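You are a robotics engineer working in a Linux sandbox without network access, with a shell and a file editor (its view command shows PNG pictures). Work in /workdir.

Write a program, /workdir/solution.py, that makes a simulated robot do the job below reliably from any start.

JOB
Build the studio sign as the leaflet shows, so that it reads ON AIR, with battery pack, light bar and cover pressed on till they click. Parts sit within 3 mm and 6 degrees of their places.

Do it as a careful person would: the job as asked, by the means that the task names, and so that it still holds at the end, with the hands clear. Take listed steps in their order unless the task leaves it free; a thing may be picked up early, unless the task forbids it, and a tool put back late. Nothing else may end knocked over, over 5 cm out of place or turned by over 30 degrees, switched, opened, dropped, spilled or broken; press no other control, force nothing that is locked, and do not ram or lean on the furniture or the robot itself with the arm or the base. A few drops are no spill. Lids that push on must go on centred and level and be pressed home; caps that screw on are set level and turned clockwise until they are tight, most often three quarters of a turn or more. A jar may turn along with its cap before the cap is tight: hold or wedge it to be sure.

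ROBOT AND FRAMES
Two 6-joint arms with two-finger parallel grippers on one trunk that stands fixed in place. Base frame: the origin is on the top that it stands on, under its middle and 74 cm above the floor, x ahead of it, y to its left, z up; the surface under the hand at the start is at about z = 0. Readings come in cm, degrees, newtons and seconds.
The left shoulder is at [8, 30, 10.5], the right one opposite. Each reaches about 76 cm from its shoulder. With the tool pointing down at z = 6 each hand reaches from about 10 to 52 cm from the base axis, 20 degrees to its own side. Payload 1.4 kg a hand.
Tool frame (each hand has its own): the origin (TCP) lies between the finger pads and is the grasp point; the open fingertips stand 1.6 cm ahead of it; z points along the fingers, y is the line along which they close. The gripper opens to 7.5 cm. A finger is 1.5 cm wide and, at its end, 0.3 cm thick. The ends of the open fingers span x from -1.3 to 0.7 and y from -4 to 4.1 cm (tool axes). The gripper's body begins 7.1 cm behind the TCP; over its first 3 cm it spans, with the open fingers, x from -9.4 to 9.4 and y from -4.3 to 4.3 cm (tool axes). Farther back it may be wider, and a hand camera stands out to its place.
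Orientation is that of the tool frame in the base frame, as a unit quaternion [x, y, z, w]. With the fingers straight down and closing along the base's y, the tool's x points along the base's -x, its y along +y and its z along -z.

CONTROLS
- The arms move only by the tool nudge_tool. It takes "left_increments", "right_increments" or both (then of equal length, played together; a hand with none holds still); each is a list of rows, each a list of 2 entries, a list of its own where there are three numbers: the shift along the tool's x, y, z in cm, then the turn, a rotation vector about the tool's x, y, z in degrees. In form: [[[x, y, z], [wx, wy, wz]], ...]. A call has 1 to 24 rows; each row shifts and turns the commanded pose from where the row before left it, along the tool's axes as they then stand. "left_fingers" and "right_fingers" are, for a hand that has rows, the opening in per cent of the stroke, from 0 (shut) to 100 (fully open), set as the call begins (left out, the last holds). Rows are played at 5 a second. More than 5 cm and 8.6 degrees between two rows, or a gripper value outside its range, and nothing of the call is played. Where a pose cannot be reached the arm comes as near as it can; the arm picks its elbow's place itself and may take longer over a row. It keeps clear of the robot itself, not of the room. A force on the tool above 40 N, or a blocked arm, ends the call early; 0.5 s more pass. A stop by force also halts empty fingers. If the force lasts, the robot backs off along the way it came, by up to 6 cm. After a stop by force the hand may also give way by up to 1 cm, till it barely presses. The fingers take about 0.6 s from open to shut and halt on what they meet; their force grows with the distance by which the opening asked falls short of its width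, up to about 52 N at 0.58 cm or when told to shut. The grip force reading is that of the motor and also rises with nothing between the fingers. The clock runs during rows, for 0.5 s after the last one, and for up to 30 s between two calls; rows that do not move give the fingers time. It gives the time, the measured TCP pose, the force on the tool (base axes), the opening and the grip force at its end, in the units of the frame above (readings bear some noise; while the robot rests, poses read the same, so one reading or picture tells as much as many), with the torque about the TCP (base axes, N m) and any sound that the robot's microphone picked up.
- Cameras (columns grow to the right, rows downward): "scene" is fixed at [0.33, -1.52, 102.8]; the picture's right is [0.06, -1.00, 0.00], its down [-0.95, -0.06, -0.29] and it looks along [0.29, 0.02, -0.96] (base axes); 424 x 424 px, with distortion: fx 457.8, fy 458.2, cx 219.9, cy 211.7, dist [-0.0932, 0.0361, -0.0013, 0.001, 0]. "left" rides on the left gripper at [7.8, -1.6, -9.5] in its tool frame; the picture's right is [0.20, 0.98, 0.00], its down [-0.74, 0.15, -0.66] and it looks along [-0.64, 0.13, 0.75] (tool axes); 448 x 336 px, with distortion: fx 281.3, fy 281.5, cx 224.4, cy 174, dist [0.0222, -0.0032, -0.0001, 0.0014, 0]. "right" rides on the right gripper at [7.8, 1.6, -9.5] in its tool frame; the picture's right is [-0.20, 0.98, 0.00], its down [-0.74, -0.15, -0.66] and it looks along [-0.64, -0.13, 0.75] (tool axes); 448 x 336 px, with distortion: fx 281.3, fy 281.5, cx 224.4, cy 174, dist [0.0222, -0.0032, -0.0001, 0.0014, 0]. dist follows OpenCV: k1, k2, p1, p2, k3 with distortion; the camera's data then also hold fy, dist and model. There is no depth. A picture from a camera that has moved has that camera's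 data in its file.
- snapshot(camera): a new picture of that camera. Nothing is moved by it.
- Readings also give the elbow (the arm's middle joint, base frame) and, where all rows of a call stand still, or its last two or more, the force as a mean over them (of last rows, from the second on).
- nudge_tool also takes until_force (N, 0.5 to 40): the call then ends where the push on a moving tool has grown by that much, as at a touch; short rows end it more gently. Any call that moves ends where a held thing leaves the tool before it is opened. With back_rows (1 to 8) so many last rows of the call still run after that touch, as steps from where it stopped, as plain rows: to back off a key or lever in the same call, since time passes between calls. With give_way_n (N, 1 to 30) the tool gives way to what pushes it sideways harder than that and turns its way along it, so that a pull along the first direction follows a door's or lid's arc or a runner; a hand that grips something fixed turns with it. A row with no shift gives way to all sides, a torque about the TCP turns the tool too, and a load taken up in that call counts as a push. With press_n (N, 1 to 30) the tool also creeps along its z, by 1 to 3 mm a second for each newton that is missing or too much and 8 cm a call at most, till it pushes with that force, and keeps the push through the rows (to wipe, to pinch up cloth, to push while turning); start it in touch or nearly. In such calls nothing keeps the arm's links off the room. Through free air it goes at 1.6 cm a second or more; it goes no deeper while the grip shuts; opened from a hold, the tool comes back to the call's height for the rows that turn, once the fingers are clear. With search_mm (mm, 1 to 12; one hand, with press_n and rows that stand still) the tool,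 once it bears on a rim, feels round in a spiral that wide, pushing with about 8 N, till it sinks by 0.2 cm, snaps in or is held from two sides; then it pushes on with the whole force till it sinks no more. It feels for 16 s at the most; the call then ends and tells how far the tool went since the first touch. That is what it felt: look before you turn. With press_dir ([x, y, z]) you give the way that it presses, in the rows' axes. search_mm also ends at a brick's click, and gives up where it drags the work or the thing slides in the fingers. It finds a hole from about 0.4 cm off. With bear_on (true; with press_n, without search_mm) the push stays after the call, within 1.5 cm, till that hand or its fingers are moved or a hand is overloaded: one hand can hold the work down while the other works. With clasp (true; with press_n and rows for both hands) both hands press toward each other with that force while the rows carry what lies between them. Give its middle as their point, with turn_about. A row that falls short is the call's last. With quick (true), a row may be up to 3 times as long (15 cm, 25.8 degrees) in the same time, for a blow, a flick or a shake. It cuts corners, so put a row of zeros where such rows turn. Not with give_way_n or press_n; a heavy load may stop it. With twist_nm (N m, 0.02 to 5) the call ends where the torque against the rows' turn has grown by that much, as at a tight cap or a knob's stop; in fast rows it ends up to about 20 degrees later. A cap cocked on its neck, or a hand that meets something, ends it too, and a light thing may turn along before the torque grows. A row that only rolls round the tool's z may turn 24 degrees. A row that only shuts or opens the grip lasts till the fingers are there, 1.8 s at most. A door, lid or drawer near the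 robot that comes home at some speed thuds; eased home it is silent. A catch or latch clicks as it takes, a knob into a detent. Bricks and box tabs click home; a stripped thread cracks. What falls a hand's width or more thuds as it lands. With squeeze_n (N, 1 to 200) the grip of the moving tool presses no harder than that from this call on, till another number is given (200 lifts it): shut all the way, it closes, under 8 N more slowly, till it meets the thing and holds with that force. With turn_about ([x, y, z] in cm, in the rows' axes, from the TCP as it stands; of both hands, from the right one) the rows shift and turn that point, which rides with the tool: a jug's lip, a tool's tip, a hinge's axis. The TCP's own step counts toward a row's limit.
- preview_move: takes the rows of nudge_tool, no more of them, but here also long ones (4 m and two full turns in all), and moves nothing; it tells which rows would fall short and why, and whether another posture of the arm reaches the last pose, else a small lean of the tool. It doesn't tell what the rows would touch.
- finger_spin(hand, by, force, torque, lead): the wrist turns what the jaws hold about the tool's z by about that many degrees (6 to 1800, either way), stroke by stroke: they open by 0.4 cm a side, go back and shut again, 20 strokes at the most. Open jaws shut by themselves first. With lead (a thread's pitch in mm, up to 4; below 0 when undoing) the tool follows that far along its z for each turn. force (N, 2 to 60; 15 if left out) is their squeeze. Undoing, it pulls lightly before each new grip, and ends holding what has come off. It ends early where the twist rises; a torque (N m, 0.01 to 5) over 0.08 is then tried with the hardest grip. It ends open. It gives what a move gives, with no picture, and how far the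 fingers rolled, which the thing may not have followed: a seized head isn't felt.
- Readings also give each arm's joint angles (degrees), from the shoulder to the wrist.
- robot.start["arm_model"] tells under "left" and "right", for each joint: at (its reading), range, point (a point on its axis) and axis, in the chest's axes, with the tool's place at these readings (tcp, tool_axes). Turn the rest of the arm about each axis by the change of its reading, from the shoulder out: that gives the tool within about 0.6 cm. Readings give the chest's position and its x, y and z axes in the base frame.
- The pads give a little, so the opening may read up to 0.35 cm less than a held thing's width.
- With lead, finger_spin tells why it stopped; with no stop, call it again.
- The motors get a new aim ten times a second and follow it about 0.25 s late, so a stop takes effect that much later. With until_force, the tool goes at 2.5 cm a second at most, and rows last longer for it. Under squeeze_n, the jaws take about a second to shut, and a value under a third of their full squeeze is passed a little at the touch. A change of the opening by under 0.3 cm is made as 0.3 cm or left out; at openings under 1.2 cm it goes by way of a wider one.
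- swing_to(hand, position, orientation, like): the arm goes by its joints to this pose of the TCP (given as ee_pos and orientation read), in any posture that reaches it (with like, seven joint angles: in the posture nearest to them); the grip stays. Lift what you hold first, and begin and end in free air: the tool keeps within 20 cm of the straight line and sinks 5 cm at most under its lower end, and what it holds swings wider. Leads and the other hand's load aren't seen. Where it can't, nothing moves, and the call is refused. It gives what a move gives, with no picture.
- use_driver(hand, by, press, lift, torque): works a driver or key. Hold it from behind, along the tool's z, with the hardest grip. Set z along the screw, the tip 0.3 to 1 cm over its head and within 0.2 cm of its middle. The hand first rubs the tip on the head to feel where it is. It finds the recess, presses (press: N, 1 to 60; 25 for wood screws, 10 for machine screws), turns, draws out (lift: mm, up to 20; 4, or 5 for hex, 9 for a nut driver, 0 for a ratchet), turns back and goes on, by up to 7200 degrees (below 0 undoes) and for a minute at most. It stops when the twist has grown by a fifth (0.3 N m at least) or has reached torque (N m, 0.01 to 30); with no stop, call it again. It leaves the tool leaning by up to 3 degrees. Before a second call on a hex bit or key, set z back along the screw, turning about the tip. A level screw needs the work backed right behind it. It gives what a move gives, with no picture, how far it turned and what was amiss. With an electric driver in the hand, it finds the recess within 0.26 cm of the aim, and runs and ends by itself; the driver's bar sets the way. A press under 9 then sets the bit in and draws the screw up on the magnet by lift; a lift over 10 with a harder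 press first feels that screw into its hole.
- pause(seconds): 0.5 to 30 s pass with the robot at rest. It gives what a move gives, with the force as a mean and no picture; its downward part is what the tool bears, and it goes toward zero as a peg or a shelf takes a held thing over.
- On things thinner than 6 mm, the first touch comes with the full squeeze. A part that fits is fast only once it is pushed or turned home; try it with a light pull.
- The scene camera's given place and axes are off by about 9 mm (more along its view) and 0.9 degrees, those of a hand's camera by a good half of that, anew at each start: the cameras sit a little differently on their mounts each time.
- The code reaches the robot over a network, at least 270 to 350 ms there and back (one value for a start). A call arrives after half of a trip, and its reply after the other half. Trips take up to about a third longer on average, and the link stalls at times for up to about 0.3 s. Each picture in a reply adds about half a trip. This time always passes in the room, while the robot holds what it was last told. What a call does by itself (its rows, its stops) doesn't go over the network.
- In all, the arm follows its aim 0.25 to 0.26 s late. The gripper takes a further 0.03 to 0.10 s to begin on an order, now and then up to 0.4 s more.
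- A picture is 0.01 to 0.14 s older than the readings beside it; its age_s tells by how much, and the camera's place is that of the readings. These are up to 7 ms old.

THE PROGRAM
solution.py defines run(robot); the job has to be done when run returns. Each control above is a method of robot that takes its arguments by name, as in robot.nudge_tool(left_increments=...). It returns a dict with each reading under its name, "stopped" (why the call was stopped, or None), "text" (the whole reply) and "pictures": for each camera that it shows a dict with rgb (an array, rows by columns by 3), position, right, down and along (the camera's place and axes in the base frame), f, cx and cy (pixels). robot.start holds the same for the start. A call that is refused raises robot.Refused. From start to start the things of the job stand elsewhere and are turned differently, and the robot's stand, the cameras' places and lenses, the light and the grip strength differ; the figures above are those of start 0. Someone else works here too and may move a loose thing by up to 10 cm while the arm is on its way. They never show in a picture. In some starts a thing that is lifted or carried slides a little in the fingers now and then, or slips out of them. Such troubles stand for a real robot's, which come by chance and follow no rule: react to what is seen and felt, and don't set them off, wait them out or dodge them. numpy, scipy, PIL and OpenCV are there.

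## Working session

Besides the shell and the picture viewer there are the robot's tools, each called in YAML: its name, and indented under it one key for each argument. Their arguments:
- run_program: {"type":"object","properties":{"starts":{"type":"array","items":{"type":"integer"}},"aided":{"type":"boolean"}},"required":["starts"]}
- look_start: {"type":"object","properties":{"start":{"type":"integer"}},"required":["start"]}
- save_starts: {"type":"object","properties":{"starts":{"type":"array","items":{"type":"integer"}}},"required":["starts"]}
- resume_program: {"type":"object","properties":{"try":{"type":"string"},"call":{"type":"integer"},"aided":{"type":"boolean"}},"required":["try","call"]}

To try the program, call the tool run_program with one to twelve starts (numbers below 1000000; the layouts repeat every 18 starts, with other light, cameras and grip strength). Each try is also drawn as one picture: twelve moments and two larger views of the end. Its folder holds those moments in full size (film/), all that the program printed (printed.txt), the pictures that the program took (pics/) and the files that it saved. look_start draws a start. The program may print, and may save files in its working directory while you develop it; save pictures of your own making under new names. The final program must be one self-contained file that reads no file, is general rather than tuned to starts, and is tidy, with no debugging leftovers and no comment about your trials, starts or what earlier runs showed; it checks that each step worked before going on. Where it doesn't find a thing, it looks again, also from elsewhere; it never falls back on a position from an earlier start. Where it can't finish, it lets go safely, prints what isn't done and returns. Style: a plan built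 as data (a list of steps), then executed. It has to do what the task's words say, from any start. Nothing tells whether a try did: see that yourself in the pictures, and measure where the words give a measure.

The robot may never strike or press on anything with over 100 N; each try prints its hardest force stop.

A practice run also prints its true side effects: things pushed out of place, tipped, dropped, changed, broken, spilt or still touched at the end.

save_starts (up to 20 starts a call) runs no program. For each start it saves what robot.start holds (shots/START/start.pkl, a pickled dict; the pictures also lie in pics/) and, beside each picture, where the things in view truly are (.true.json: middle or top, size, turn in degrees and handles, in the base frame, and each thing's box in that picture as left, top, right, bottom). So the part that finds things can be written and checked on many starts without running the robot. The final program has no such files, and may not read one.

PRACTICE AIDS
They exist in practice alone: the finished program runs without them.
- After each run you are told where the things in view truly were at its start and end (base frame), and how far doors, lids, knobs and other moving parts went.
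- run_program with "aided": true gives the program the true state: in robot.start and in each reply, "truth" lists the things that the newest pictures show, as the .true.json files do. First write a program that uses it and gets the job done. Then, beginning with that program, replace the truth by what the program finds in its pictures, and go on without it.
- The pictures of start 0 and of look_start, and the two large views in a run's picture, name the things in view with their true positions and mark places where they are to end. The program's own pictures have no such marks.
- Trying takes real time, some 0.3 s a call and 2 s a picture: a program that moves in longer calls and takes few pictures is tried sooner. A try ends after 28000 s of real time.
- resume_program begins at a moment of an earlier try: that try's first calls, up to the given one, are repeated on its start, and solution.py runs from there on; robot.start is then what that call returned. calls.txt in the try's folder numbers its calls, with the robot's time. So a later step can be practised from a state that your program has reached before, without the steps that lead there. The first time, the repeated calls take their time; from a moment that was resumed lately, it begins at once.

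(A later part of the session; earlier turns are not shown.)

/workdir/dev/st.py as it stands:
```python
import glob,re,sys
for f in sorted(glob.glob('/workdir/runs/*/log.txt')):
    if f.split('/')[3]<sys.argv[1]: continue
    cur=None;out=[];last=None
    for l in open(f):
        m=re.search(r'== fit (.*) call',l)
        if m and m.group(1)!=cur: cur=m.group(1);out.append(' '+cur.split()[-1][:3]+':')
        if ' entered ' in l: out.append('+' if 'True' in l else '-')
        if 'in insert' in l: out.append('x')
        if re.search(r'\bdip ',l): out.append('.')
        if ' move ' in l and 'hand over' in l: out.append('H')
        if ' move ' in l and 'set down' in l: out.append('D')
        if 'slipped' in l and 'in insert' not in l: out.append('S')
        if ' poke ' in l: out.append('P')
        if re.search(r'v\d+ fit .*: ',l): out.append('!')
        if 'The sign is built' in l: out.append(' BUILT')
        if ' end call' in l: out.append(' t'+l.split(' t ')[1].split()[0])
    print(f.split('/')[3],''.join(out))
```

run_program:
  starts: [320,321,322,323,324,325,326,327,328,329,330,331]
  aided: true

```text
start 320: the program ran to its end; ended at 1078 s after 498 calls; force stops 0; side effects: none; picture: runs/049_start320/film.png
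truly, at the start (base frame, cm): o-shaped letter middle [13.3, -6.1, 0.9], turned -42.0 degrees; n-shaped letter middle [48.6, 19.8, 0.6], turned -113.0 degrees; a-shaped letter middle [44.5, 15.2, 3.5], turned -167.0 degrees; i-shaped letter middle [32.0, 29.7, 0.6], turned 23.0 degrees; r-shaped letter middle [25.3, 22.8, 3.5], turned -153.0 degrees; red panel middle [30.5, -27.3, 4.9], turned 0.0 degrees; light bar middle [38.8, 2.8, 1.3], turned 109.0 degrees; battery pack middle [42.0, -11.5, 2.0], turned 146.0 degrees; sign cover middle [30.5, -38.5, 1.9], turned 0.0 degrees; field recorder middle [43.0, 33.5, 3.1], turned -90.0 degrees; headphone amp middle [43.0, 46.5, 3.7], turned -90.0 degrees; blue lead middle [28.4, 44.5, 0.3]; blue work board middle [30.5, -9.0, 1.3], turned -90.0 degrees; studio sign leaflet middle [56.0, -9.0, 13.3], turned -90.0 degrees; purple lead middle [20.5, 44.5, 0.3]; sign plinth middle [24.1, -9.0, 6.1], turned -90.0 degrees
truly, at the end (base frame, cm): o-shaped letter middle [20.5, -0.2, 5.1], turned -90.0 degrees; n-shaped letter middle [20.5, -4.0, 5.1], turned -90.0 degrees; a-shaped letter middle [20.4, -10.1, 5.1], turned 90.0 degrees; i-shaped letter middle [20.4, -13.8, 5.1], turned 90.0 degrees; r-shaped letter middle [20.5, -17.6, 5.1], turned -90.0 degrees; red panel middle [22.2, -8.9, 6.5], turned 90.0 degrees; battery pack middle [27.1, -9.0, 3.6], turned 90.0 degrees; sign cover middle [22.2, -9.0, 11.3], turned 90.0 degrees; purple lead middle [20.5, 44.5, 0.3]; blue plug middle [26.4, 59.5, 0.7], turned 0.0 degrees; purple t-shirt middle [31.3, -56.2, 4.4], its own corners (two of the hem, then the upper outer ends) [[30.5, -46.8, 0.3], [33.1, -57.2, 0.2], [18.4, -48.1, 1.2], [37.2, -49.3, 0.1]], the middle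 of its top edge [28.1, -67.2, 0.5], 12% lying open; blue lead middle [28.4, 44.5, 0.3]; blue plug middle [30.6, 59.5, 0.7], turned 0.0 degrees; headphone amp middle [43.0, 46.5, 3.7], turned -90.0 degrees; audio interface middle [43.0, 66.0, 3.9], turned -90.0 degrees; field recorder middle [43.0, 33.5, 3.1], turned -90.0 degrees
fit battery pack: the battery pack slipped out of the right hand
fit cover: the cover slipped out of the right hand
The sign is built.

start 321: the program ran to its end; ended at 905 s after 397 calls; force stops 0; side effects: none; picture: runs/049_start321/film.png
truly, at the start (base frame, cm): o-shaped letter middle [17.5, 12.3, 3.5], turned -15.0 degrees; n-shaped letter middle [49.1, 23.4, 0.6], turned 106.0 degrees; a-shaped letter middle [33.5, 29.7, 0.6], turned 180.0 degrees; i-shaped letter middle [36.4, 17.0, 3.5], turned -3.0 degrees; r-shaped letter middle [24.8, 16.3, 3.5], turned 82.0 degrees; red panel middle [30.5, -27.3, 4.9], turned 0.0 degrees; light bar middle [41.5, -11.7, 1.3], turned -92.0 degrees; battery pack middle [35.0, -10.1, 2.0], turned -145.0 degrees; sign cover middle [30.5, -38.5, 1.9], turned 0.0 degrees; field recorder middle [43.0, 33.5, 3.1], turned -90.0 degrees; headphone amp middle [43.0, 46.5, 3.7], turned -90.0 degrees; blue lead middle [28.4, 44.5, 0.3]; studio sign leaflet middle [56.3, -11.5, 13.3], turned -89.0 degrees; blue work board middle [30.5, -9.0, 1.3], turned -90.0 degrees; purple lead middle [20.5, 44.5, 0.3]; sign plinth middle [24.1, -9.0, 6.1], turned -90.0 degrees
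truly, at the end (base frame, cm): o-shaped letter middle [20.4, -0.3, 5.1], turned -90.0 degrees; n-shaped letter middle [20.4, -4.1, 5.1], turned -90.0 degrees; a-shaped letter middle [20.4, -10.1, 5.1], turned -90.0 degrees; i-shaped letter middle [20.4, -13.9, 5.1], turned -90.0 degrees; r-shaped letter middle [20.4, -17.7, 5.1], turned -90.0 degrees; red panel middle [22.2, -9.0, 6.5], turned 90.0 degrees; battery pack middle [27.1, -9.0, 3.6], turned 90.0 degrees; sign cover middle [22.2, -9.0, 11.3], turned 90.0 degrees; purple plug middle [18.4, 58.4, 0.6], turned 0.0 degrees; purple lead middle [20.5, 44.5, 0.3]; purple plug middle [22.6, 58.4, 0.6], turned 0.0 degrees; blue plug middle [26.4, 59.5, 0.7], turned 0.0 degrees; purple t-shirt middle [31.3, -56.2, 4.4], its own corners (two of the hem, then the upper outer ends) [[30.5, -46.8, 0.3], [33.1, -57.2, 0.2], [18.4, -48.1, 1.2], [37.2, -49.3, 0.1]], the middle of its top edge [28.1, -67.2, 0.5], 12% lying open; blue lead middle [28.4, 44.5, 0.3]; blue plug middle [30.6, 59.5, 0.7], turned 0.0 degrees; yellow plug middle [22.6, 73.3, 0.6], turned -180.0 degrees
The sign is built.

start 322: the program ran to its end; ended at 946 s after 455 calls; force stops 0; side effects: none; picture: runs/049_start322/film.png
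truly, at the start (base frame, cm): o-shaped letter middle [22.7, 13.2, 3.5], turned 149.0 degrees; n-shaped letter middle [39.7, 29.3, 3.5], turned -129.0 degrees; a-shaped letter middle [45.6, 18.4, 3.5], turned 81.0 degrees; i-shaped letter middle [36.3, 21.8, 3.5], turned 25.0 degrees; r-shaped letter middle [29.7, 35.1, 2.9], turned -44.0 degrees; red panel middle [35.5, -22.3, 4.9], turned 0.0 degrees; light bar middle [46.1, 2.6, 1.3], turned 81.0 degrees; battery pack middle [43.1, -12.1, 2.0], turned -132.0 degrees; sign cover middle [35.5, -33.5, 1.9], turned 0.0 degrees; field recorder middle [48.0, 38.5, 3.1], turned -90.0 degrees; purple t-shirt middle [36.3, -51.2, 4.4], its own corners (two of the hem, then the upper outer ends) [[35.5, -41.8, 0.3], [38.1, -52.2, 0.2], [23.4, -43.1, 1.2], [42.2, -44.3, 0.1]], the middle of its top edge [33.1, -62.2, 0.5], 12% lying open; blue lead middle [33.4, 49.5, 0.3]; headphone amp middle [48.0, 51.5, 3.7], turned -90.0 degrees; purple lead middle [25.5, 49.5, 0.3]; blue work board middle [35.5, -4.0, 1.3], turned -90.0 degrees; sign plinth middle [29.1, -4.0, 6.1], turned -90.0 degrees
truly, at the end (base frame, cm): o-shaped letter middle [25.4, 4.7, 5.1], turned 90.0 degrees; n-shaped letter middle [25.4, 0.9, 5.1], turned -90.0 degrees; a-shaped letter middle [25.4, -5.1, 5.1], turned 90.0 degrees; i-shaped letter middle [25.4, -8.9, 5.1], turned -90.0 degrees; r-shaped letter middle [25.4, -12.8, 5.1], turned -90.0 degrees; red panel middle [27.2, -4.0, 6.5], turned 90.0 degrees; battery pack middle [32.1, -4.0, 3.6], turned -90.0 degrees; sign cover middle [27.2, -4.0, 11.3], turned 90.0 degrees; purple lead middle [25.5, 49.5, 0.3]; purple plug middle [23.4, 63.4, 0.6], turned 0.0 degrees; purple plug middle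 [27.6, 63.4, 0.6], turned 0.0 degrees; purple t-shirt middle [36.3, -51.2, 4.4], its own corners (two of the hem, then the upper outer ends) [[35.5, -41.8, 0.3], [38.1, -52.2, 0.2], [23.4, -43.1, 1.2], [42.2, -44.3, 0.1]], the middle of its top edge [33.1, -62.2, 0.5], 12% lying open; blue plug middle [31.4, 64.5, 0.7], turned 0.0 degrees; blue lead middle [33.4, 49.5, 0.3]; blue plug middle [35.6, 64.5, 0.7], turned 0.0 degrees; yellow plug middle [23.4, 78.3, 0.6], turned 180.0 degrees
The sign is built.

start 323: the program ran to its end; ended at 1047 s after 504 calls; force stops 0; side effects: none; picture: runs/049_start323/film.png
truly, at the start (base frame, cm): o-shaped letter middle [24.2, 8.6, 3.5], turned -9.0 degrees; n-shaped letter middle [40.7, 20.4, 3.5], turned 167.0 degrees; a-shaped letter middle [44.2, 15.0, 3.5], turned 25.0 degrees; i-shaped letter middle [30.0, 19.0, 3.5], turned 2.0 degrees; r-shaped letter middle [6.7, 14.0, 2.9], turned 161.0 degrees; red panel middle [30.5, -27.3, 4.9], turned 0.0 degrees; light bar middle [36.3, -7.1, 1.3], turned 96.0 degrees; battery pack middle [42.5, 1.6, 2.0], turned -99.0 degrees; sign cover middle [30.5, -38.5, 1.9], turned 0.0 degrees; field recorder middle [43.0, 33.5, 3.1], turned -90.0 degrees; headphone amp middle [43.0, 46.5, 3.7], turned -90.0 degrees; blue lead middle [28.4, 44.5, 0.3]; blue work board middle [30.5, -9.0, 1.3], turned -90.0 degrees; studio sign leaflet middle [56.0, -9.0, 13.3], turned -90.0 degrees; purple lead middle [20.5, 44.5, 0.3]; sign plinth middle [24.1, -9.0, 6.1], turned -90.0 degrees
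truly, at the end (base frame, cm): o-shaped letter middle [20.4, -0.3, 5.1], turned -90.0 degrees; n-shaped letter middle [20.5, -4.1, 5.1], turned -89.0 degrees; a-shaped letter middle [20.5, -10.1, 5.1], turned -89.0 degrees; i-shaped letter middle [20.5, -13.9, 5.1], turned -91.0 degrees; r-shaped letter middle [20.5, -17.8, 5.1], turned -90.0 degrees; red panel middle [22.2, -8.9, 6.5], turned 90.0 degrees; light bar middle [23.8, -9.0, 3.3], turned -90.0 degrees; battery pack middle [27.2, -9.0, 3.7], turned -90.0 degrees; sign cover middle [22.2, -9.0, 11.3], turned 90.0 degrees; purple lead middle [20.5, 44.5, 0.3]; purple t-shirt middle [31.3, -56.2, 4.4], its own corners (two of the hem, then the upper outer ends) [[30.5, -46.8, 0.3], [33.1, -57.2, 0.2], [18.4, -48.1, 1.2], [37.2, -49.3, 0.1]], the middle of its top edge [28.1, -67.2, 0.5], 12% lying open; blue plug middle [26.4, 59.5, 0.7], turned 0.0 degrees; blue lead middle [28.4, 44.5, 0.3]; blue plug middle [30.6, 59.5, 0.7], turned 0.0 degrees; headphone amp middle [43.0, 46.5, 3.7], turned -90.0 degrees; audio interface middle [43.0, 66.0, 3.9], turned -90.0 degrees
fit light bar: the light bar sits too deep in the right hand
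fit light bar: the light bar did not go into its place
The sign is built.

start 324: the program ran to its end; ended at 1019 s after 457 calls; force stops 0; side effects: none; picture: runs/049_start324/film.png
truly, at the start (base frame, cm): o-shaped letter middle [22.0, 16.8, 3.5], turned -174.0 degrees; n-shaped letter middle [42.9, 28.0, 3.5], turned 75.0 degrees; a-shaped letter middle [53.6, 28.2, 0.6], turned 126.0 degrees; i-shaped letter middle [54.7, 21.6, 0.6], turned 104.0 degrees; r-shaped letter middle [27.3, 23.0, 3.5], turned -134.0 degrees; red panel middle [35.5, -22.3, 4.9], turned 0.0 degrees; light bar middle [42.0, 3.8, 1.3], turned -61.0 degrees; battery pack middle [48.2, -17.0, 2.0], turned -110.0 degrees; sign cover middle [35.5, -33.5, 1.9], turned 0.0 degrees; field recorder middle [48.0, 38.5, 3.1], turned -90.0 degrees; purple t-shirt middle [36.3, -51.2, 4.4], its own corners (two of the hem, then the upper outer ends) [[35.5, -41.8, 0.3], [38.1, -52.2, 0.2], [23.4, -43.1, 1.2], [42.2, -44.3, 0.1]], the middle of its top edge [33.1, -62.2, 0.5], 12% lying open; blue lead middle [33.4, 49.5, 0.3]; headphone amp middle [48.0, 51.5, 3.7], turned -90.0 degrees; purple lead middle [25.5, 49.5, 0.3]; blue work board middle [35.5, -4.0, 1.3], turned -90.0 degrees; sign plinth middle [29.1, -4.0, 6.1], turned -90.0 degrees
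truly, at the end (base frame, cm): o-shaped letter middle [25.5, 4.7, 5.1], turned 90.0 degrees; n-shaped letter middle [25.4, 0.9, 5.1], turned -90.0 degrees; a-shaped letter middle [25.5, -5.1, 5.1], turned -90.0 degrees; i-shaped letter middle [25.4, -8.9, 5.1], turned -89.0 degrees; r-shaped letter middle [25.5, -12.7, 5.1], turned -90.0 degrees; red panel middle [27.2, -4.1, 6.5], turned 90.0 degrees; battery pack middle [32.2, -4.0, 3.7], turned -90.0 degrees; sign cover middle [27.3, -4.0, 11.3], turned 90.0 degrees; purple lead middle [25.5, 49.5, 0.3]; blue lead middle [33.4, 49.5, 0.3]; purple t-shirt middle [36.3, -51.2, 4.4], its own corners (two of the hem, then the upper outer ends) [[35.5, -41.8, 0.3], [38.1, -52.2, 0.2], [23.4, -43.1, 1.2], [42.2, -44.3, 0.1]], the middle of its top edge [33.1, -62.2, 0.5], 12% lying open; headphone amp middle [48.0, 51.5, 3.7], turned -90.0 degrees; field recorder middle [48.0, 38.5, 3.1], turned -90.0 degrees
The sign is built.

start 325: the program ran to its end; ended at 910 s after 424 calls; force stops 0; side effects: none; picture: runs/049_start325/film.png
truly, at the start (base frame, cm): o-shaped letter middle [19.6, 11.8, 2.9], turned 88.0 degrees; n-shaped letter middle [53.6, 29.2, 0.6], turned 114.0 degrees; a-shaped letter middle [49.7, 20.8, 3.5], turned 132.0 degrees; i-shaped letter middle [43.8, 28.1, 3.5], turned 130.0 degrees; r-shaped letter middle [26.6, 35.2, 0.6], turned 146.0 degrees; red panel middle [35.5, -22.3, 4.9], turned 0.0 degrees; light bar middle [39.5, 0.0, 1.7], turned -90.0 degrees; battery pack middle [45.1, 2.6, 2.0], turned 155.0 degrees; sign cover middle [35.5, -33.5, 1.9], turned 0.0 degrees; field recorder middle [48.0, 38.5, 3.1], turned -90.0 degrees; blue lead middle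 [33.4, 49.5, 0.3]; purple t-shirt middle [36.3, -51.2, 4.4], its own corners (two of the hem, then the upper outer ends) [[35.5, -41.8, 0.3], [38.1, -52.2, 0.2], [23.4, -43.1, 1.2], [42.2, -44.3, 0.1]], the middle of its top edge [33.1, -62.2, 0.5], 12% lying open; headphone amp middle [48.0, 51.5, 3.7], turned -90.0 degrees; purple lead middle [25.5, 49.5, 0.3]; blue work board middle [35.5, -4.0, 1.3], turned -90.0 degrees; sign plinth middle [29.1, -4.0, 6.1], turned -90.0 degrees
truly, at the end (base frame, cm): o-shaped letter middle [25.5, 4.8, 5.1], turned 90.0 degrees; n-shaped letter middle [25.4, 0.9, 5.1], turned -90.0 degrees; a-shaped letter middle [25.5, -5.1, 5.1], turned 90.0 degrees; i-shaped letter middle [25.4, -8.9, 5.1], turned 90.0 degrees; r-shaped letter middle [25.5, -12.7, 5.1], turned -90.0 degrees; red panel middle [27.2, -4.0, 6.5], turned 90.0 degrees; battery pack middle [32.1, -4.0, 3.6], turned -90.0 degrees; sign cover middle [27.2, -4.0, 11.3], turned 90.0 degrees; purple lead middle [25.5, 49.5, 0.3]; purple plug middle [23.4, 63.4, 0.6], turned 0.0 degrees; purple plug middle [27.6, 63.4, 0.6], turned 0.0 degrees; purple t-shirt middle [36.3, -51.2, 4.4], its own corners (two of the hem, then the upper outer ends) [[35.5, -41.8, 0.3], [38.1, -52.2, 0.2], [23.4, -43.1, 1.2], [42.2, -44.3, 0.1]], the middle of its top edge [33.1, -62.2, 0.5], 12% lying open; blue lead middle [33.4, 49.5, 0.3]; blue plug middle [31.4, 64.5, 0.7], turned 0.0 degrees; blue plug middle [35.6, 64.5, 0.7], turned 0.0 degrees; yellow plug middle [27.6, 78.3, 0.6], turned -180.0 degrees
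fit letter R: the letter R is not clearly seen in the left hand
fit letter R: the letter R is not clearly seen in the left hand
The sign is built.

start 326: the program ran to its end; ended at 301 s after 137 calls; force stops 0; side effects: none; picture: runs/049_start326/film.png
truly, at the start (base frame, cm): o-shaped letter middle [29.3, 12.8, 3.5], turned 90.0 degrees; n-shaped letter middle [35.5, 18.0, 3.5], turned -90.0 degrees; a-shaped letter middle [39.9, 23.9, 3.5], turned 177.0 degrees; i-shaped letter middle [39.0, 37.7, 1.4], turned -88.0 degrees; r-shaped letter middle [31.4, 26.5, 3.5], turned 41.0 degrees; red panel middle [35.5, -22.3, 4.9], turned 0.0 degrees; light bar middle [42.3, 4.9, 1.3], turned 63.0 degrees; battery pack middle [34.9, -27.1, 2.0], turned 91.0 degrees; sign cover middle [35.5, -33.5, 1.9], turned 0.0 degrees; field recorder middle [48.0, 38.5, 3.1], turned -90.0 degrees; purple t-shirt middle [36.3, -51.2, 4.4], its own corners (two of the hem, then the upper outer ends) [[35.5, -41.8, 0.3], [38.1, -52.2, 0.2], [23.4, -43.1, 1.2], [42.2, -44.3, 0.1]], the middle of its top edge [33.1, -62.2, 0.5], 12% lying open; blue lead middle [33.4, 49.5, 0.3]; headphone amp middle [48.0, 51.5, 3.7], turned -90.0 degrees; purple lead middle [25.5, 49.5, 0.3]; blue work board middle [35.5, -4.0, 1.3], turned -90.0 degrees; sign plinth middle [29.1, -4.0, 6.1], turned -90.0 degrees
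truly, at the end (base frame, cm): o-shaped letter middle [29.3, 12.8, 3.5], turned 90.0 degrees; n-shaped letter middle [35.5, 18.0, 3.5], turned -90.0 degrees; a-shaped letter middle [39.9, 23.9, 3.5], turned 177.0 degrees; i-shaped letter middle [39.0, 37.7, 1.4], turned -88.0 degrees; r-shaped letter middle [31.4, 26.5, 3.5], turned 41.0 degrees; red panel middle [35.5, -22.3, 4.9], turned 0.0 degrees; light bar middle [42.3, 4.9, 1.3], turned 63.0 degrees; battery pack middle [34.9, -27.1, 2.0], turned 91.0 degrees; sign cover middle [35.5, -33.5, 1.9], turned 0.0 degrees; purple lead middle [25.5, 49.5, 0.3]; purple plug middle [27.6, 63.4, 0.6], turned 0.0 degrees; purple t-shirt middle [36.3, -51.2, 4.4], its own corners (two of the hem, then the upper outer ends) [[35.5, -41.8, 0.3], [38.1, -52.2, 0.2], [23.4, -43.1, 1.2], [42.2, -44.3, 0.1]], the middle of its top edge [33.1, -62.2, 0.5], 12% lying open; blue lead middle [33.4, 49.5, 0.3]; blue plug middle [31.4, 64.5, 0.7], turned 0.0 degrees; blue plug middle [35.6, 64.5, 0.7], turned 0.0 degrees; headphone amp middle [48.0, 51.5, 3.7], turned -90.0 degrees
fit battery pack: the battery pack is not as it was
fit battery pack: the battery pack is not as it was
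fit battery pack: the battery pack is not as it was
fit battery pack: the battery pack is not as it was
fit battery pack: the battery pack is not as it was
fit battery pack: the battery pack is not as it was
fit battery pack: the battery pack is not as it was
fit battery pack: the battery pack is not as it was
fit battery pack: the battery pack is not as it was
fit battery pack: the battery pack is not as it was
fit battery pack: the battery pack is not as it was
fit battery pack: the battery pack is not as it was
Not done, these are not in place: battery pack, light bar, letter O, letter N, letter R, letter I, letter A, red panel, cover

start 327: the program ran to its end; ended at 752 s after 323 calls; force stops 0; side effects: none; picture: runs/049_start327/film.png
truly, at the start (base frame, cm): o-shaped letter middle [17.4, 15.5, 2.9], turned 151.0 degrees; n-shaped letter middle [49.3, 29.2, 3.5], turned 85.0 degrees; a-shaped letter middle [40.1, 22.1, 3.5], turned 131.0 degrees; i-shaped letter middle [33.9, 35.2, 0.6], turned -154.0 degrees; r-shaped letter middle [17.3, 25.1, 0.6], turned 77.0 degrees; red panel middle [35.5, -22.3, 4.9], turned 0.0 degrees; light bar middle [46.5, 8.1, 1.3], turned -83.0 degrees; battery pack middle [43.7, -6.6, 2.0], turned -116.0 degrees; sign cover middle [35.5, -33.5, 1.9], turned 0.0 degrees; field recorder middle [48.0, 38.5, 3.1], turned -90.0 degrees; purple t-shirt middle [36.3, -51.2, 4.4], its own corners (two of the hem, then the upper outer ends) [[35.5, -41.8, 0.3], [38.1, -52.2, 0.2], [23.4, -43.1, 1.2], [42.2, -44.3, 0.1]], the middle of its top edge [33.1, -62.2, 0.5], 12% lying open; blue lead middle [33.4, 49.5, 0.3]; headphone amp middle [48.0, 51.5, 3.7], turned -90.0 degrees; purple lead middle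 [25.5, 49.5, 0.3]; blue work board middle [35.5, -4.0, 1.3], turned -90.0 degrees; sign plinth middle [29.1, -4.0, 6.1], turned -90.0 degrees
truly, at the end (base frame, cm): o-shaped letter middle [25.4, 4.8, 5.1], turned 90.0 degrees; n-shaped letter middle [25.4, 1.0, 5.1], turned -90.0 degrees; a-shaped letter middle [40.1, 22.1, 3.5], turned 131.0 degrees; i-shaped letter middle [33.9, 35.2, 0.6], turned -154.0 degrees; r-shaped letter middle [14.3, 28.6, 0.6], turned 77.0 degrees; red panel middle [35.5, -22.3, 4.9], turned 0.0 degrees; light bar middle [28.8, -4.0, 3.3], turned 90.0 degrees; battery pack middle [32.1, -4.0, 3.6], turned -90.0 degrees; sign cover middle [35.5, -33.5, 1.9], turned 0.0 degrees; purple lead middle [25.5, 49.5, 0.3]; purple t-shirt middle [36.3, -51.2, 4.4], its own corners (two of the hem, then the upper outer ends) [[35.5, -41.8, 0.3], [38.1, -52.2, 0.2], [23.4, -43.1, 1.2], [42.2, -44.3, 0.1]], the middle of its top edge [33.1, -62.2, 0.5], 12% lying open; blue lead middle [33.4, 49.5, 0.3]; blue plug middle [31.4, 64.5, 0.7], turned 0.0 degrees; blue plug middle [35.6, 64.5, 0.7], turned 0.0 degrees; red plug middle [31.4, 77.5, 0.7], turned 180.0 degrees; headphone amp middle [48.0, 51.5, 3.7], turned -90.0 degrees
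fit letter R: the fingers missed the letter R
fit letter R: the left arm was stopped: out of reach
fit letter R: the left arm was stopped: out of reach
fit letter R: the left arm was stopped: out of reach
fit letter R: the letter R is not as it was
fit letter R: the fingers missed the letter R
fit letter R: no way to take the letter R to its place
fit letter R: no way to take the letter R to its place
fit letter R: no way to take the letter R to its place
fit letter R: no way to take the letter R to its place
fit letter R: no way to take the letter R to its place
fit letter R: no way to take the letter R to its place
Not done, these are not in place: letter R, letter I, letter A, red panel, cover

start 328: the program ran to its end; ended at 1038 s after 496 calls; force stops 0; side effects: none; picture: runs/049_start328/film.png
truly, at the start (base frame, cm): o-shaped letter middle [17.5, -6.5, 0.6], turned 136.0 degrees; n-shaped letter middle [49.5, 19.6, 3.5], turned -39.0 degrees; a-shaped letter middle [40.1, 9.8, 3.5], turned 175.0 degrees; i-shaped letter middle [44.8, 8.4, 3.5], turned -85.0 degrees; r-shaped letter middle [21.2, 10.7, 3.5], turned 46.0 degrees; red panel middle [35.5, -32.3, 4.9], turned 0.0 degrees; light bar middle [42.3, -20.3, 1.3], turned 108.0 degrees; battery pack middle [43.1, -7.5, 2.0], turned 10.0 degrees; sign cover middle [35.5, -43.5, 1.9], turned 0.0 degrees; field recorder middle [48.0, 28.5, 3.1], turned -90.0 degrees; blue lead middle [33.4, 39.5, 0.3]; headphone amp middle [48.0, 41.5, 3.7], turned -90.0 degrees; blue work board middle [35.5, -14.0, 1.3], turned -90.0 degrees; purple lead middle [25.5, 39.5, 0.3]; sign plinth middle [29.1, -14.0, 6.1], turned -90.0 degrees; studio sign leaflet middle [61.2, -14.1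, 13.3], turned -90.0 degrees
truly, at the end (base frame, cm): o-shaped letter middle [25.4, -5.3, 5.1], turned -91.0 degrees; n-shaped letter middle [25.4, -9.1, 5.1], turned -90.0 degrees; a-shaped letter middle [25.4, -15.1, 5.1], turned 90.0 degrees; i-shaped letter middle [25.4, -18.9, 5.1], turned -90.0 degrees; r-shaped letter middle [25.4, -22.7, 5.1], turned -90.0 degrees; red panel middle [27.3, -14.0, 6.5], turned 90.0 degrees; light bar middle [28.8, -14.0, 3.3], turned 90.0 degrees; battery pack middle [32.1, -14.0, 3.6], turned -90.0 degrees; sign cover middle [27.2, -14.0, 11.3], turned 90.0 degrees; purple plug middle [23.4, 53.4, 0.6], turned 0.0 degrees; purple plug middle [27.6, 53.4, 0.6], turned 0.0 degrees; purple lead middle [25.5, 39.5, 0.3]; blue plug middle [31.4, 54.5, 0.7], turned 0.0 degrees; blue plug middle [35.6, 54.5, 0.7], turned 0.0 degrees; purple t-shirt middle [36.3, -61.2, 4.4], its own corners (two of the hem, then the upper outer ends) [[35.5, -51.8, 0.3], [38.1, -62.2, 0.2], [23.4, -53.1, 1.2], [42.2, -54.3, 0.1]], the middle of its top edge [33.1, -72.2, 0.5], 12% lying open; blue lead middle [33.4, 39.5, 0.3]
fit letter A: the letter A is not in its place
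fit letter A: the letter A is not as it was
fit letter A: the letter A is not as it was
fit letter A: something is in the way of the right hand
The sign is built.

start 329: the program ran to its end; ended at 939 s after 419 calls; force stops 0; side effects: none; picture: runs/049_start329/film.png
truly, at the start (base frame, cm): o-shaped letter middle [14.3, 15.2, 2.9], turned -79.0 degrees; n-shaped letter middle [35.5, 18.0, 3.5], turned -90.0 degrees; a-shaped letter middle [48.0, 28.9, 3.5], turned -61.0 degrees; i-shaped letter middle [39.2, 18.2, 3.5], turned 77.0 degrees; r-shaped letter middle [30.9, 26.3, 3.5], turned 77.0 degrees; red panel middle [35.5, -22.3, 4.9], turned 0.0 degrees; light bar middle [39.5, 0.0, 1.7], turned -90.0 degrees; battery pack middle [46.3, 5.8, 2.0], turned 175.0 degrees; sign cover middle [35.5, -33.5, 1.9], turned 0.0 degrees; field recorder middle [48.0, 38.5, 3.1], turned -90.0 degrees; purple t-shirt middle [36.3, -51.2, 4.4], its own corners (two of the hem, then the upper outer ends) [[35.5, -41.8, 0.3], [38.1, -52.2, 0.2], [23.4, -43.1, 1.2], [42.2, -44.3, 0.1]], the middle of its top edge [33.1, -62.2, 0.5], 12% lying open; blue lead middle [33.4, 49.5, 0.3]; headphone amp middle [48.0, 51.5, 3.7], turned -90.0 degrees; purple lead middle [25.5, 49.5, 0.3]; blue work board middle [35.5, -4.0, 1.3], turned -90.0 degrees; sign plinth middle [29.1, -4.0, 6.1], turned -90.0 degrees
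truly, at the end (base frame, cm): o-shaped letter middle [25.4, 4.7, 5.1], turned -91.0 degrees; n-shaped letter middle [25.4, 0.9, 5.1], turned -90.0 degrees; a-shaped letter middle [25.5, -5.1, 5.1], turned -90.0 degrees; i-shaped letter middle [25.5, -8.9, 5.1], turned 90.0 degrees; r-shaped letter middle [25.4, -12.8, 5.1], turned -90.0 degrees; red panel middle [27.3, -4.1, 6.5], turned 90.0 degrees; battery pack middle [32.1, -4.0, 3.6], turned -90.0 degrees; sign cover middle [27.2, -4.0, 11.3], turned 90.0 degrees; purple lead middle [25.5, 49.5, 0.3]; purple t-shirt middle [36.3, -51.2, 4.4], its own corners (two of the hem, then the upper outer ends) [[35.5, -41.8, 0.3], [38.1, -52.2, 0.2], [23.4, -43.1, 1.2], [42.2, -44.3, 0.1]], the middle of its top edge [33.1, -62.2, 0.5], 12% lying open; blue lead middle [33.4, 49.5, 0.3]; headphone amp middle [48.0, 51.5, 3.7], turned -90.0 degrees
The sign is built.

start 330: the program ran to its end; ended at 904 s after 406 calls; force stops 0; side effects: none; picture: runs/049_start330/film.png
truly, at the start (base frame, cm): o-shaped letter middle [32.4, -6.3, 3.5], turned 153.0 degrees; n-shaped letter middle [41.0, 4.5, 3.5], turned -99.0 degrees; a-shaped letter middle [48.2, 3.0, 3.5], turned 33.0 degrees; i-shaped letter middle [35.5, 7.0, 3.5], turned -90.0 degrees; r-shaped letter middle [12.3, 5.6, 2.9], turned 94.0 degrees; red panel middle [35.5, -42.3, 4.9], turned 0.0 degrees; light bar middle [45.1, -16.9, 1.3], turned 110.0 degrees; battery pack middle [42.7, -36.9, 2.0], turned 78.0 degrees; sign cover middle [35.5, -53.5, 1.9], turned 0.0 degrees; headphone amp middle [48.0, 31.5, 3.7], turned -90.0 degrees; blue lead middle [33.4, 29.5, 0.3]; blue work board middle [35.5, -24.0, 1.3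], turned -90.0 degrees; sign plinth middle [29.1, -24.0, 6.1], turned -90.0 degrees; field recorder middle [48.0, 18.5, 3.1], turned -90.0 degrees; purple lead middle [25.5, 29.5, 0.3]; blue plug middle [35.6, 44.5, 0.7], turned 0.0 degrees
truly, at the end (base frame, cm): o-shaped letter middle [32.4, -6.3, 3.5], turned 153.0 degrees; n-shaped letter middle [41.0, 4.5, 3.5], turned -99.0 degrees; a-shaped letter middle [48.2, 3.0, 3.5], turned 33.0 degrees; i-shaped letter middle [35.5, 7.0, 3.5], turned -90.0 degrees; r-shaped letter middle [12.3, 5.6, 2.9], turned 94.0 degrees; red panel middle [35.5, -42.3, 4.9], turned 0.0 degrees; light bar middle [28.8, -24.0, 3.3], turned -90.0 degrees; battery pack middle [32.1, -24.0, 3.6], turned -90.0 degrees; sign cover middle [35.5, -53.5, 1.9], turned 0.0 degrees; purple plug middle [23.4, 43.4, 0.6], turned 0.0 degrees; yellow plug middle [27.6, 58.3, 0.6], turned -180.0 degrees; purple plug middle [27.6, 43.4, 0.6], turned 0.0 degrees; red plug middle [31.4, 57.5, 0.7], turned 180.0 degrees; blue plug middle [31.4, 44.5, 0.7], turned 0.0 degrees; red plug middle [35.6, 57.5, 0.7], turned -180.0 degrees; blue plug middle [35.6, 44.5, 0.7], turned 0.0 degrees
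find letter R: the letter R is nowhere to be seen
fit light bar: the light bar did not click
fit light bar: the light bar did not click
fit light bar: the light bar did not click
fit light bar: the light bar did not click
fit light bar: the light bar did not click
fit light bar: the light bar did not click
fit light bar: the light bar did not click
fit light bar: the light bar did not click
fit light bar: the light bar did not click
fit light bar: the light bar did not click
fit light bar: the light bar did not click
fit light bar: the light bar did not click
Not done, these are not in place: light bar, letter O, letter N, letter R, letter I, letter A, red panel, cover

start 331: the program ran to its end; ended at 710 s after 333 calls; force stops 0; side effects: none; picture: runs/049_start331/film.png
truly, at the start (base frame, cm): o-shaped letter middle [18.0, -3.5, 2.9], turned -59.0 degrees; n-shaped letter middle [35.5, 13.0, 3.5], turned -90.0 degrees; a-shaped letter middle [53.2, 21.0, 0.6], turned -137.0 degrees; i-shaped letter middle [39.1, 21.2, 3.5], turned 7.0 degrees; r-shaped letter middle [17.6, 14.2, 2.9], turned -144.0 degrees; red panel middle [35.5, -27.3, 4.9], turned 0.0 degrees; light bar middle [43.1, -3.9, 1.3], turned -102.0 degrees; battery pack middle [45.5, -17.8, 2.0], turned 166.0 degrees; sign cover middle [35.5, -38.5, 1.9], turned 0.0 degrees; field recorder middle [48.0, 33.5, 3.1], turned -90.0 degrees; blue lead middle [33.4, 44.5, 0.3]; headphone amp middle [48.0, 46.5, 3.7], turned -90.0 degrees; purple lead middle [25.5, 44.5, 0.3]; blue work board middle [35.5, -9.0, 1.3], turned -90.0 degrees; sign plinth middle [29.1, -9.0, 6.1], turned -90.0 degrees; purple t-shirt middle [36.3, -56.2, 4.4], its own corners (two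 of the hem, then the upper outer ends) [[35.5, -46.8, 0.3], [38.1, -57.2, 0.2], [23.4, -48.1, 1.2], [42.2, -49.3, 0.1]], the middle of its top edge [33.1, -67.2, 0.5], 12% lying open
truly, at the end (base frame, cm): o-shaped letter middle [18.0, -3.5, 2.9], turned -59.0 degrees; n-shaped letter middle [35.5, 13.0, 3.5], turned -90.0 degrees; a-shaped letter middle [53.2, 21.0, 0.6], turned -137.0 degrees; i-shaped letter middle [39.1, 21.2, 3.5], turned 7.0 degrees; r-shaped letter middle [17.6, 14.2, 2.9], turned -144.0 degrees; red panel middle [35.5, -27.3, 4.9], turned 0.0 degrees; light bar middle [28.8, -9.0, 3.3], turned 90.0 degrees; battery pack middle [32.1, -9.0, 3.6], turned 90.0 degrees; sign cover middle [35.5, -38.5, 1.9], turned 0.0 degrees; purple plug middle [23.4, 58.4, 0.6], turned 0.0 degrees; purple lead middle [25.5, 44.5, 0.3]; purple plug middle [27.6, 58.4, 0.6], turned 0.0 degrees; blue plug middle [31.4, 59.5, 0.7], turned 0.0 degrees; blue lead middle [33.4, 44.5, 0.3]; purple t-shirt middle [36.3, -56.2, 4.4], its own corners (two of the hem, then the upper outer ends) [[35.5, -46.8, 0.3], [38.1, -57.2, 0.2], [23.4, -48.1, 1.2], [42.2, -49.3, 0.1]], the middle of its top edge [33.1, -67.2, 0.5], 12% lying open; yellow plug middle [23.4, 73.3, 0.6], turned 180.0 degrees
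fit battery pack: the battery pack is not as it was
fit battery pack: the battery pack is not as it was
fit light bar: the light bar did not click
fit light bar: the light bar did not click
fit light bar: the light bar did not click
fit light bar: the light bar did not click
fit light bar: the light bar did not click
fit light bar: the light bar did not click
fit light bar: the light bar did not click
fit light bar: the light bar did not click
fit light bar: the light bar did not click
fit light bar: the light bar did not click
fit light bar: the light bar did not click
fit light bar: the light bar did not click
Not done, these are not in place: light bar, letter O, letter N, letter R, letter I, letter A, red panel, cover
```

```bash
cd /workdir; python3 dev/st.py 049; for s in 330 331; do echo "#### $s"; awk '/== fit light bar/{f=1} f' runs/049_start$s/log.txt | grep -v "ends\|glow" | head -58 | cut -c1-200; done
```

```text
049_start320  pac:S!.+ bar:H+P O:H......+ N:H.+ R:D.+ I:H.+ A:...+ pan:+ cov:S!+ BUILT t1078.2
049_start321  pac:..+ bar:H+ O:.+ N:H..+ R:D...+ I:.+ A:H.+ pan:+ cov:+ BUILT t904.9
049_start322  pac:..+ bar:H+P O:D.....+ N:D.+ R:D.+ I:..+ A:.+.+ pan:+ cov:+ BUILT t946.1
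049_start323  pac:.+ bar:H!D+++!D+ O:.+ N:D.+ R:.+ I:..+ A:.+ pan:-+ cov:+ BUILT t1046.7
049_start324  pac:........+P bar:H+P O:.....+ N:..+ R:D.+ I:H.+ A:H.+ pan:+ cov:+ BUILT t1018.9
049_start325  pac:.+ bar:+ O:.+ N:H...+ R:H!H!H....+ I:.+ A:..+ pan:+ cov:+ BUILT t910.2
049_start326  pac:!!!!!!!!!!!! t300.5
049_start327  pac:.....+ bar:H+P O:.+ N:....+ R:!!!!!!!!!!!! t751.5
049_start328  pac:.+ bar:H+ O:H..+ N:...+ R:D.+ I:.....+ A:D.+!!!!.+ pan:+ cov:+ BUILT t1038.2
049_start329  pac:..+ bar:+P O:.+ N:....+ R:D.+ I:.+.+ A:..+ pan:+ cov:+ BUILT t939.2
049_start330  pac:.+ bar:H+P!P!P!P!P!P!P!P!P!P!P!P! t903.8
049_start331  pac:!!..+ bar:H+P!P!P!P!P!P!P!P!P!P!P!P! t709.7
#### 330
v066 == fit light bar call 165 t 422.2 cpu 78
v067  pick left hand over 15.5 2.2 [0.5  0.87 0.  ] 352.4
v068    sight 0.88 | bar up[ 0.01 -1.    0.02] m20.8 e0.94 c1.00 s1.00 [ 0.35 -0.24 -0.34 -0.9   1.64  0.33] truth[-0.2   0.39  0.2 ] y110 t90
v069    sight 0.89 | bar up[ 0.01 -1.    0.  ] m19.4 e0.90 c0.95 s1.00 [ 0.09 -0.27 -0.01 -0.43  0.62 -0.1 ] truth[-0.18  0.34  0.22] y110 t90
v069   closed 2.2 2.06 [-0.57 -0.02 -0.15 -2.85  0.88  3.13]
v069  move left hand over 12.6 [0.5  0.87 0.  ] 452.1
v070   hold 0.83 fit 0.86 [-0.11 -0.01 -0.2   0.11  0.18  0.01] truth[-0.04 -0.01 -0.02] y58 t40
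v071   hand-over 0.67 fit 0.60 [-0.18 -0.    0.11  0.1   0.03  0.55] truth[ 0.14 -0.   -0.22] y57 t40
v072   hand-over 0.66 fit 0.61 [-0.01 -0.04 -0.01  0.05  0.07 -0.17] truth[ 0.15  0.04 -0.21] y57 t40
v072   closed 1.4 1.32 [-0.08  0.02  0.15 -0.2  -0.13  0.05]
v072  move right seat 6.6 [-0.26  0.   -0.97] 474.2
v072   seat at call 192
v073   hold 0.71 fit 0.80 [-0.13  0.01 -0.06  0.09 -0.39 -0.15] truth[ 0.03 -0.11 -0.12] y-90 t1
v074   hold 0.75 fit 0.83 [ 0.01 -0.02 -0.01  0.22  0.1   0.02] truth[ 0.03 -0.07 -0.09] y-90 t4
v074      hover [-0.38 -0.04  0.64 -0.33 -0.09  2.12]
v074      touch [-0.38 -0.03  0.01 -0.32 -0.11  1.49]
v074      rub 0 [-0.42  0.02 -0.52 -0.36 -0.08  1.03] w 0.40 F 3.0 [0. 0. 0. 0. 0. 0.]
v074      rub 0 [-0.47  0.16 -0.86 -0.37  0.05  1.17] w 0.44 F 3.6 [0.03 0.04 0.   0.03 0.   0.  ]
v074      hover [-0.21  0.11 -0.86 -0.14  0.23  0.81]
v074      touch [ 0.18  0.05 -0.91  0.19  0.07 -0.27]
v074      rub 1 [ 0.23  0.07 -0.9   0.24  0.1  -0.3 ] w 0.40 F 2.0 [0. 0. 0. 0. 0. 0.]
v074      rub 1 [ 0.25 -0.05 -0.82  0.26  0.24 -0.55] w 0.49 F 2.0 [0.   0.   0.   0.   0.09 0.  ]
v074      rub 1 [ 0.29  0.08 -0.68  0.29  0.01 -0.88] w 0.56 F 2.0 [0.   0.   0.   0.   0.01 0.  ]
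v074   entered True 507.8 truth[0.02 0.   0.2 ] y-90 t1
v074    press 15 False [-6.79  0.27  2.32] [0.1, 0.3, 16.5]
v074    press 21 False [-6.87  0.3   2.16] [0.4, -2.6, 21.2]
v074    press 26 False [-7.1   0.24  1.88] [-1.2, -1.9, 25.7]
v075   hold 0.74 fit 0.77 [-0.02  0.04 -0.02 -0.33 -0.48  0.07] truth[-0.01 -0.13 -0.1 ] y-90 t0
v075    height 0.16 apart 0.21 truth[ 0.02  0.   -0.  ] y-90 t0
v075     ! 214  ['heard: snap']
v076   confirm right 0.82 | bar up[0.01 0.01 1.  ] m17.0 e0.88 c1.00 s1.00 [-0.   -0.03  0.15 -0.59 -0.33  0.15] apart 0.26 truth[ 0.02  0.   -0.  ] y-90 t0
v077   poke right [ 0.  0. -1.] truth[ 0.02  0.   -0.  ] y-90 t0
v077    press 20 False [-6.89 -0.02  4.43] [1.4, -1.3, 23.4]
v077    press 27 False [-7.04 -0.06  4.13] [1.3, -0.2, 28.9]
v077    press 33 False [-7.06 -0.05  4.09] [0.4, 0.9, 36.3]
v077 fit light bar: the light bar did not click
v077 == fit light bar call 230 t 552.6 cpu 84
v079    inspect right 0.74 [-6.73 -0.02  3.45] | bar up[ 0.01 -0.01  1.  ] m19.8 e0.82 c1.00 s1.00 | bar up[-0.01  1.   -0.04] m9.9 e0.91 c-0.29 s0.97 f1.00
v079   found light bar credit 1.00 truth[ 0.06 -0.03 -0.14] y-90 t0
v080   poke right [ 0.  0. -1.] truth[ 0.02  0.   -0.  ] y-90 t0
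v080    press 20 False [-6.99 -0.25  4.29] [0.8, -0.5, 21.9]
v080    press 27 False [-7.09 -0.29  4.1 ] [1.2, -1.0, 30.3]
v080    press 33 False [-7.11 -0.32  4.08] [0.2, -0.6, 36.5]
v080 fit light bar: the light bar did not click
v080 == fit light bar call 246 t 585.2 cpu 86
v082    inspect right 0.82 [-6.76  0.03  3.44] | bar up[0.01 0.01 1.  ] m17.2 e0.89 c1.00 s1.00 | bar up[0.01 1.   0.  ] m3.6 e0.02 c0.59 s1.00 f0.91
v082   found light bar credit 1.00 truth[ 0.03  0.02 -0.16] y-90 t0
v083   poke right [ 0.26  0.   -0.97] truth[ 0.02  0.   -0.  ] y-90 t0
v083    press 20 False [-6.9  -0.08  4.38] [1.6, -1.0, 21.7]
v083    press 27 False [-7.02 -0.12  4.13] [2.8, 1.1, 29.9]
v083    press 33 False [-7.04 -0.12  4.11] [0.5, -0.2, 35.1]
v083 fit light bar: the light bar did not click
v083 == fit light bar call 261 t 613.8 cpu 88
v085    inspect left 0.84 [-6.73 -0.02  3.46] | bar up[-0. -0.  1.] m17.6 e0.95 c1.00 s1.00 | bar up[-0. -0.  1.] m-2.0 e0.25 c1.00 s1.00 f0.92
v085   found light bar credit 1.00 truth[ 0.02 -0.02  0.01] y-90 t0
v086   poke right [ 0.  0. -1.] truth[ 0.02  0.   -0.  ] y-90 t0
v086    press 20 False [-6.85  0.02  4.35] [0.2, -0.2, 23.1]
v086    press 27 False [-7.04 -0.04  4.13] [0.1, -0.2, 29.8]
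#### 331
v029 == fit light bar call 97 t 242.9 cpu 47
v030  pick right hand over 15.3 2.2 [-0.5  -0.87  0.  ] 242.9
v031    sight 0.75 | bar up[-0.    1.    0.04] m20.4 e0.87 c0.95 s1.00 [-0.03 -0.03  0.   -0.47 -0.47 -0.51] truth[ 0.03  0.07 -0.05] y-102 t90
v032    sight 0.76 | bar up[-0.    1.    0.03] m23.0 e0.83 c0.96 s1.00 [-0.02 -0.01 -0.   -0.14 -0.7   0.01] truth[ 0.04  0.04 -0.05] y-102 t90
v032   closed 2.2 2.07 [-0.03 -0.13  0.06  0.74  0.22  1.09]
v032  move right hand over 13.2 [-0.5  -0.87  0.  ] 263.1
v033   hold 0.70 fit 0.77 [ 0.06  0.05  0.15 -0.57 -0.5  -1.  ] truth[ 0.24  0.04 -0.02] y-145 t38
v034   hand-over 0.69 fit 0.75 [ 0.36  0.04 -0.27 -0.15 -0.17  0.69] truth[-0.22 -0.09  0.15] y-145 t38
v035   hand-over 0.72 fit 0.75 [-0.09 -0.03  0.02 -0.09  0.19 -0.01] truth[-0.13 -0.06  0.13] y-145 t38
v035   closed 1.4 1.31 [ 0.   -0.05  0.02  0.27 -0.12 -0.18]
v035  move left seat 7.1 [-0.26  0.   -0.97] 288.8
v035   seat at call 122
v036   hold 0.86 fit 0.86 [ 0.27  0.02 -0.23 -0.33  0.78  0.17] truth[ 0.04 -0.02  0.09] y90 t2
v037   hold 0.87 fit 0.87 [ 0.01  0.   -0.01 -0.14  0.05  0.1 ] truth[-0.01  0.04  0.09] y90 t5
v037      hover [-0.7  -0.26  0.04 -0.62 -0.21  1.79]
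v037      touch [-0.76 -0.06 -0.65 -0.68 -0.07  1.16]
v037      rub 0 [-0.74 -0.11 -0.72 -0.66 -0.12  1.09] w 0.40 F 1.5 [0. 0. 0. 0. 0. 0.]
v037      hover [-0.1  -0.14 -0.71 -0.04 -0.1   0.84]
v037      touch [ 0.12 -0.12 -0.97  0.14 -0.13 -0.24]
v037      rub 1 [ 0.21 -0.14 -0.96  0.22 -0.09 -0.35] w 0.40 F 2.2 [0. 0. 0. 0. 0. 0.]
v037      rub 1 [ 0.21 -0.19 -0.94  0.22  0.03 -0.56] w 0.46 F 2.2 [0.   0.   0.   0.   0.06 0.  ]
v037   entered True 325.7 truth[0.02 0.   0.1 ] y90 t0
v037    press 15 False [-6.83 -0.18  2.14] [3.4, -5.1, 16.8]
v037    press 21 False [-6.84 -0.16  1.92] [-0.6, -1.5, 20.9]
v037    press 26 False [-6.93 -0.03  1.67] [0.7, 0.4, 25.9]
v038   hold 0.85 fit 0.88 [ 0.01 -0.05  0.01  0.43 -0.58 -0.39] truth[ 0.03  0.04 -0.01] y90 t0
v038    height 0.13 apart 0.16 truth[ 0.02  0.   -0.  ] y90 t0
v038     ! 144  ['heard: snap']
v039   confirm left 0.84 | bar up[-0.  0.  1.] m17.8 e0.93 c1.00 s1.00 [-0.   -0.01  0.02  0.09 -0.09 -0.26] apart 0.06 truth[ 0.02  0.   -0.  ] y90 t0
v040   poke right [ 0.  0. -1.] truth[ 0.02  0.   -0.  ] y90 t0
v040    press 20 False [-6.83  0.08  4.42] [1.1, -0.3, 23.8]
v040    press 27 False [-7.   -0.08  3.98] [0.8, 0.0, 28.9]
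v040    press 33 False [-7.05 -0.08  3.92] [2.2, 2.5, 36.4]
v040 fit light bar: the light bar did not click
v040 == fit light bar call 162 t 377.5 cpu 53
v042    inspect right 0.79 [-6.72 -0.01  3.32] | bar up[-0.  0.  1.] m18.1 e0.92 c1.00 s1.00 | bar up[ 0.02  0.04 -1.  ] m7.4 e0.89 c-0.67 s1.00 f1.00
v042   found light bar credit 1.00 truth[ 0.01  0.01 -0.02] y90 t0
v043   poke right [ 0.  0. -1.] truth[ 0.02  0.   -0.  ] y90 t0
v043    press 20 False [-6.82 -0.08  4.4 ] [-0.3, 0.6, 23.7]
v043    press 27 False [-6.96 -0.23  3.97] [-1.2, -2.2, 27.8]
v043    press 33 False [-6.98 -0.25  3.92] [-3.1, -1.9, 35.6]
v043 fit light bar: the light bar did not click
v043 == fit light bar call 177 t 406.4 cpu 55
v045    inspect right 0.77 [-6.71 -0.01  3.32] | bar up[ 0.   -0.04  1.  ] m17.5 e0.85 c1.00 s1.00 | bar up[-0.  0.  1.] m5.7 e0.48 c1.00 s1.00 f0.83
v045   found light bar credit 1.00 truth[0.06 0.02 0.02] y90 t0
v046   poke right [ 0.  0. -1.] truth[ 0.02  0.   -0.  ] y90 t0
v046    press 20 False [-6.96 -0.18  4.4 ] [1.5, 1.1, 23.1]
v046    press 27 False [-7.1  -0.31  4.05] [2.1, 2.5, 30.0]
v046    press 33 False [-7.16 -0.29  3.92] [1.4, 0.8, 38.4]
v046 fit light bar: the light bar did not click
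v046 == fit light bar call 192 t 435.0 cpu 57
v048    inspect right 0.85 [-6.76 -0.02  3.28] | bar up[-0.01  0.    1.  ] m16.9 e0.90 c1.00 s1.00 | bar up[ 0.  1. -0.] m-0.5 e0.24 c0.45 s1.00 f0.98
v048   found light bar credit 1.00 truth[ 0.03  0.01 -0.07] y90 t0
v049   poke right [ 0.  0. -1.] truth[ 0.02  0.   -0.  ] y90 t0
v049    press 20 False [-7.01 -0.27  4.32] [1.8, 2.0, 25.0]
v049    press 27 False [-7.09 -0.35  4.  ] [2.9, 2.3, 31.5]
v049    press 33 False [-7.09 -0.36  3.96] [1.1, 2.9, 38.9]
v049 fit light bar: the light bar did not click
```

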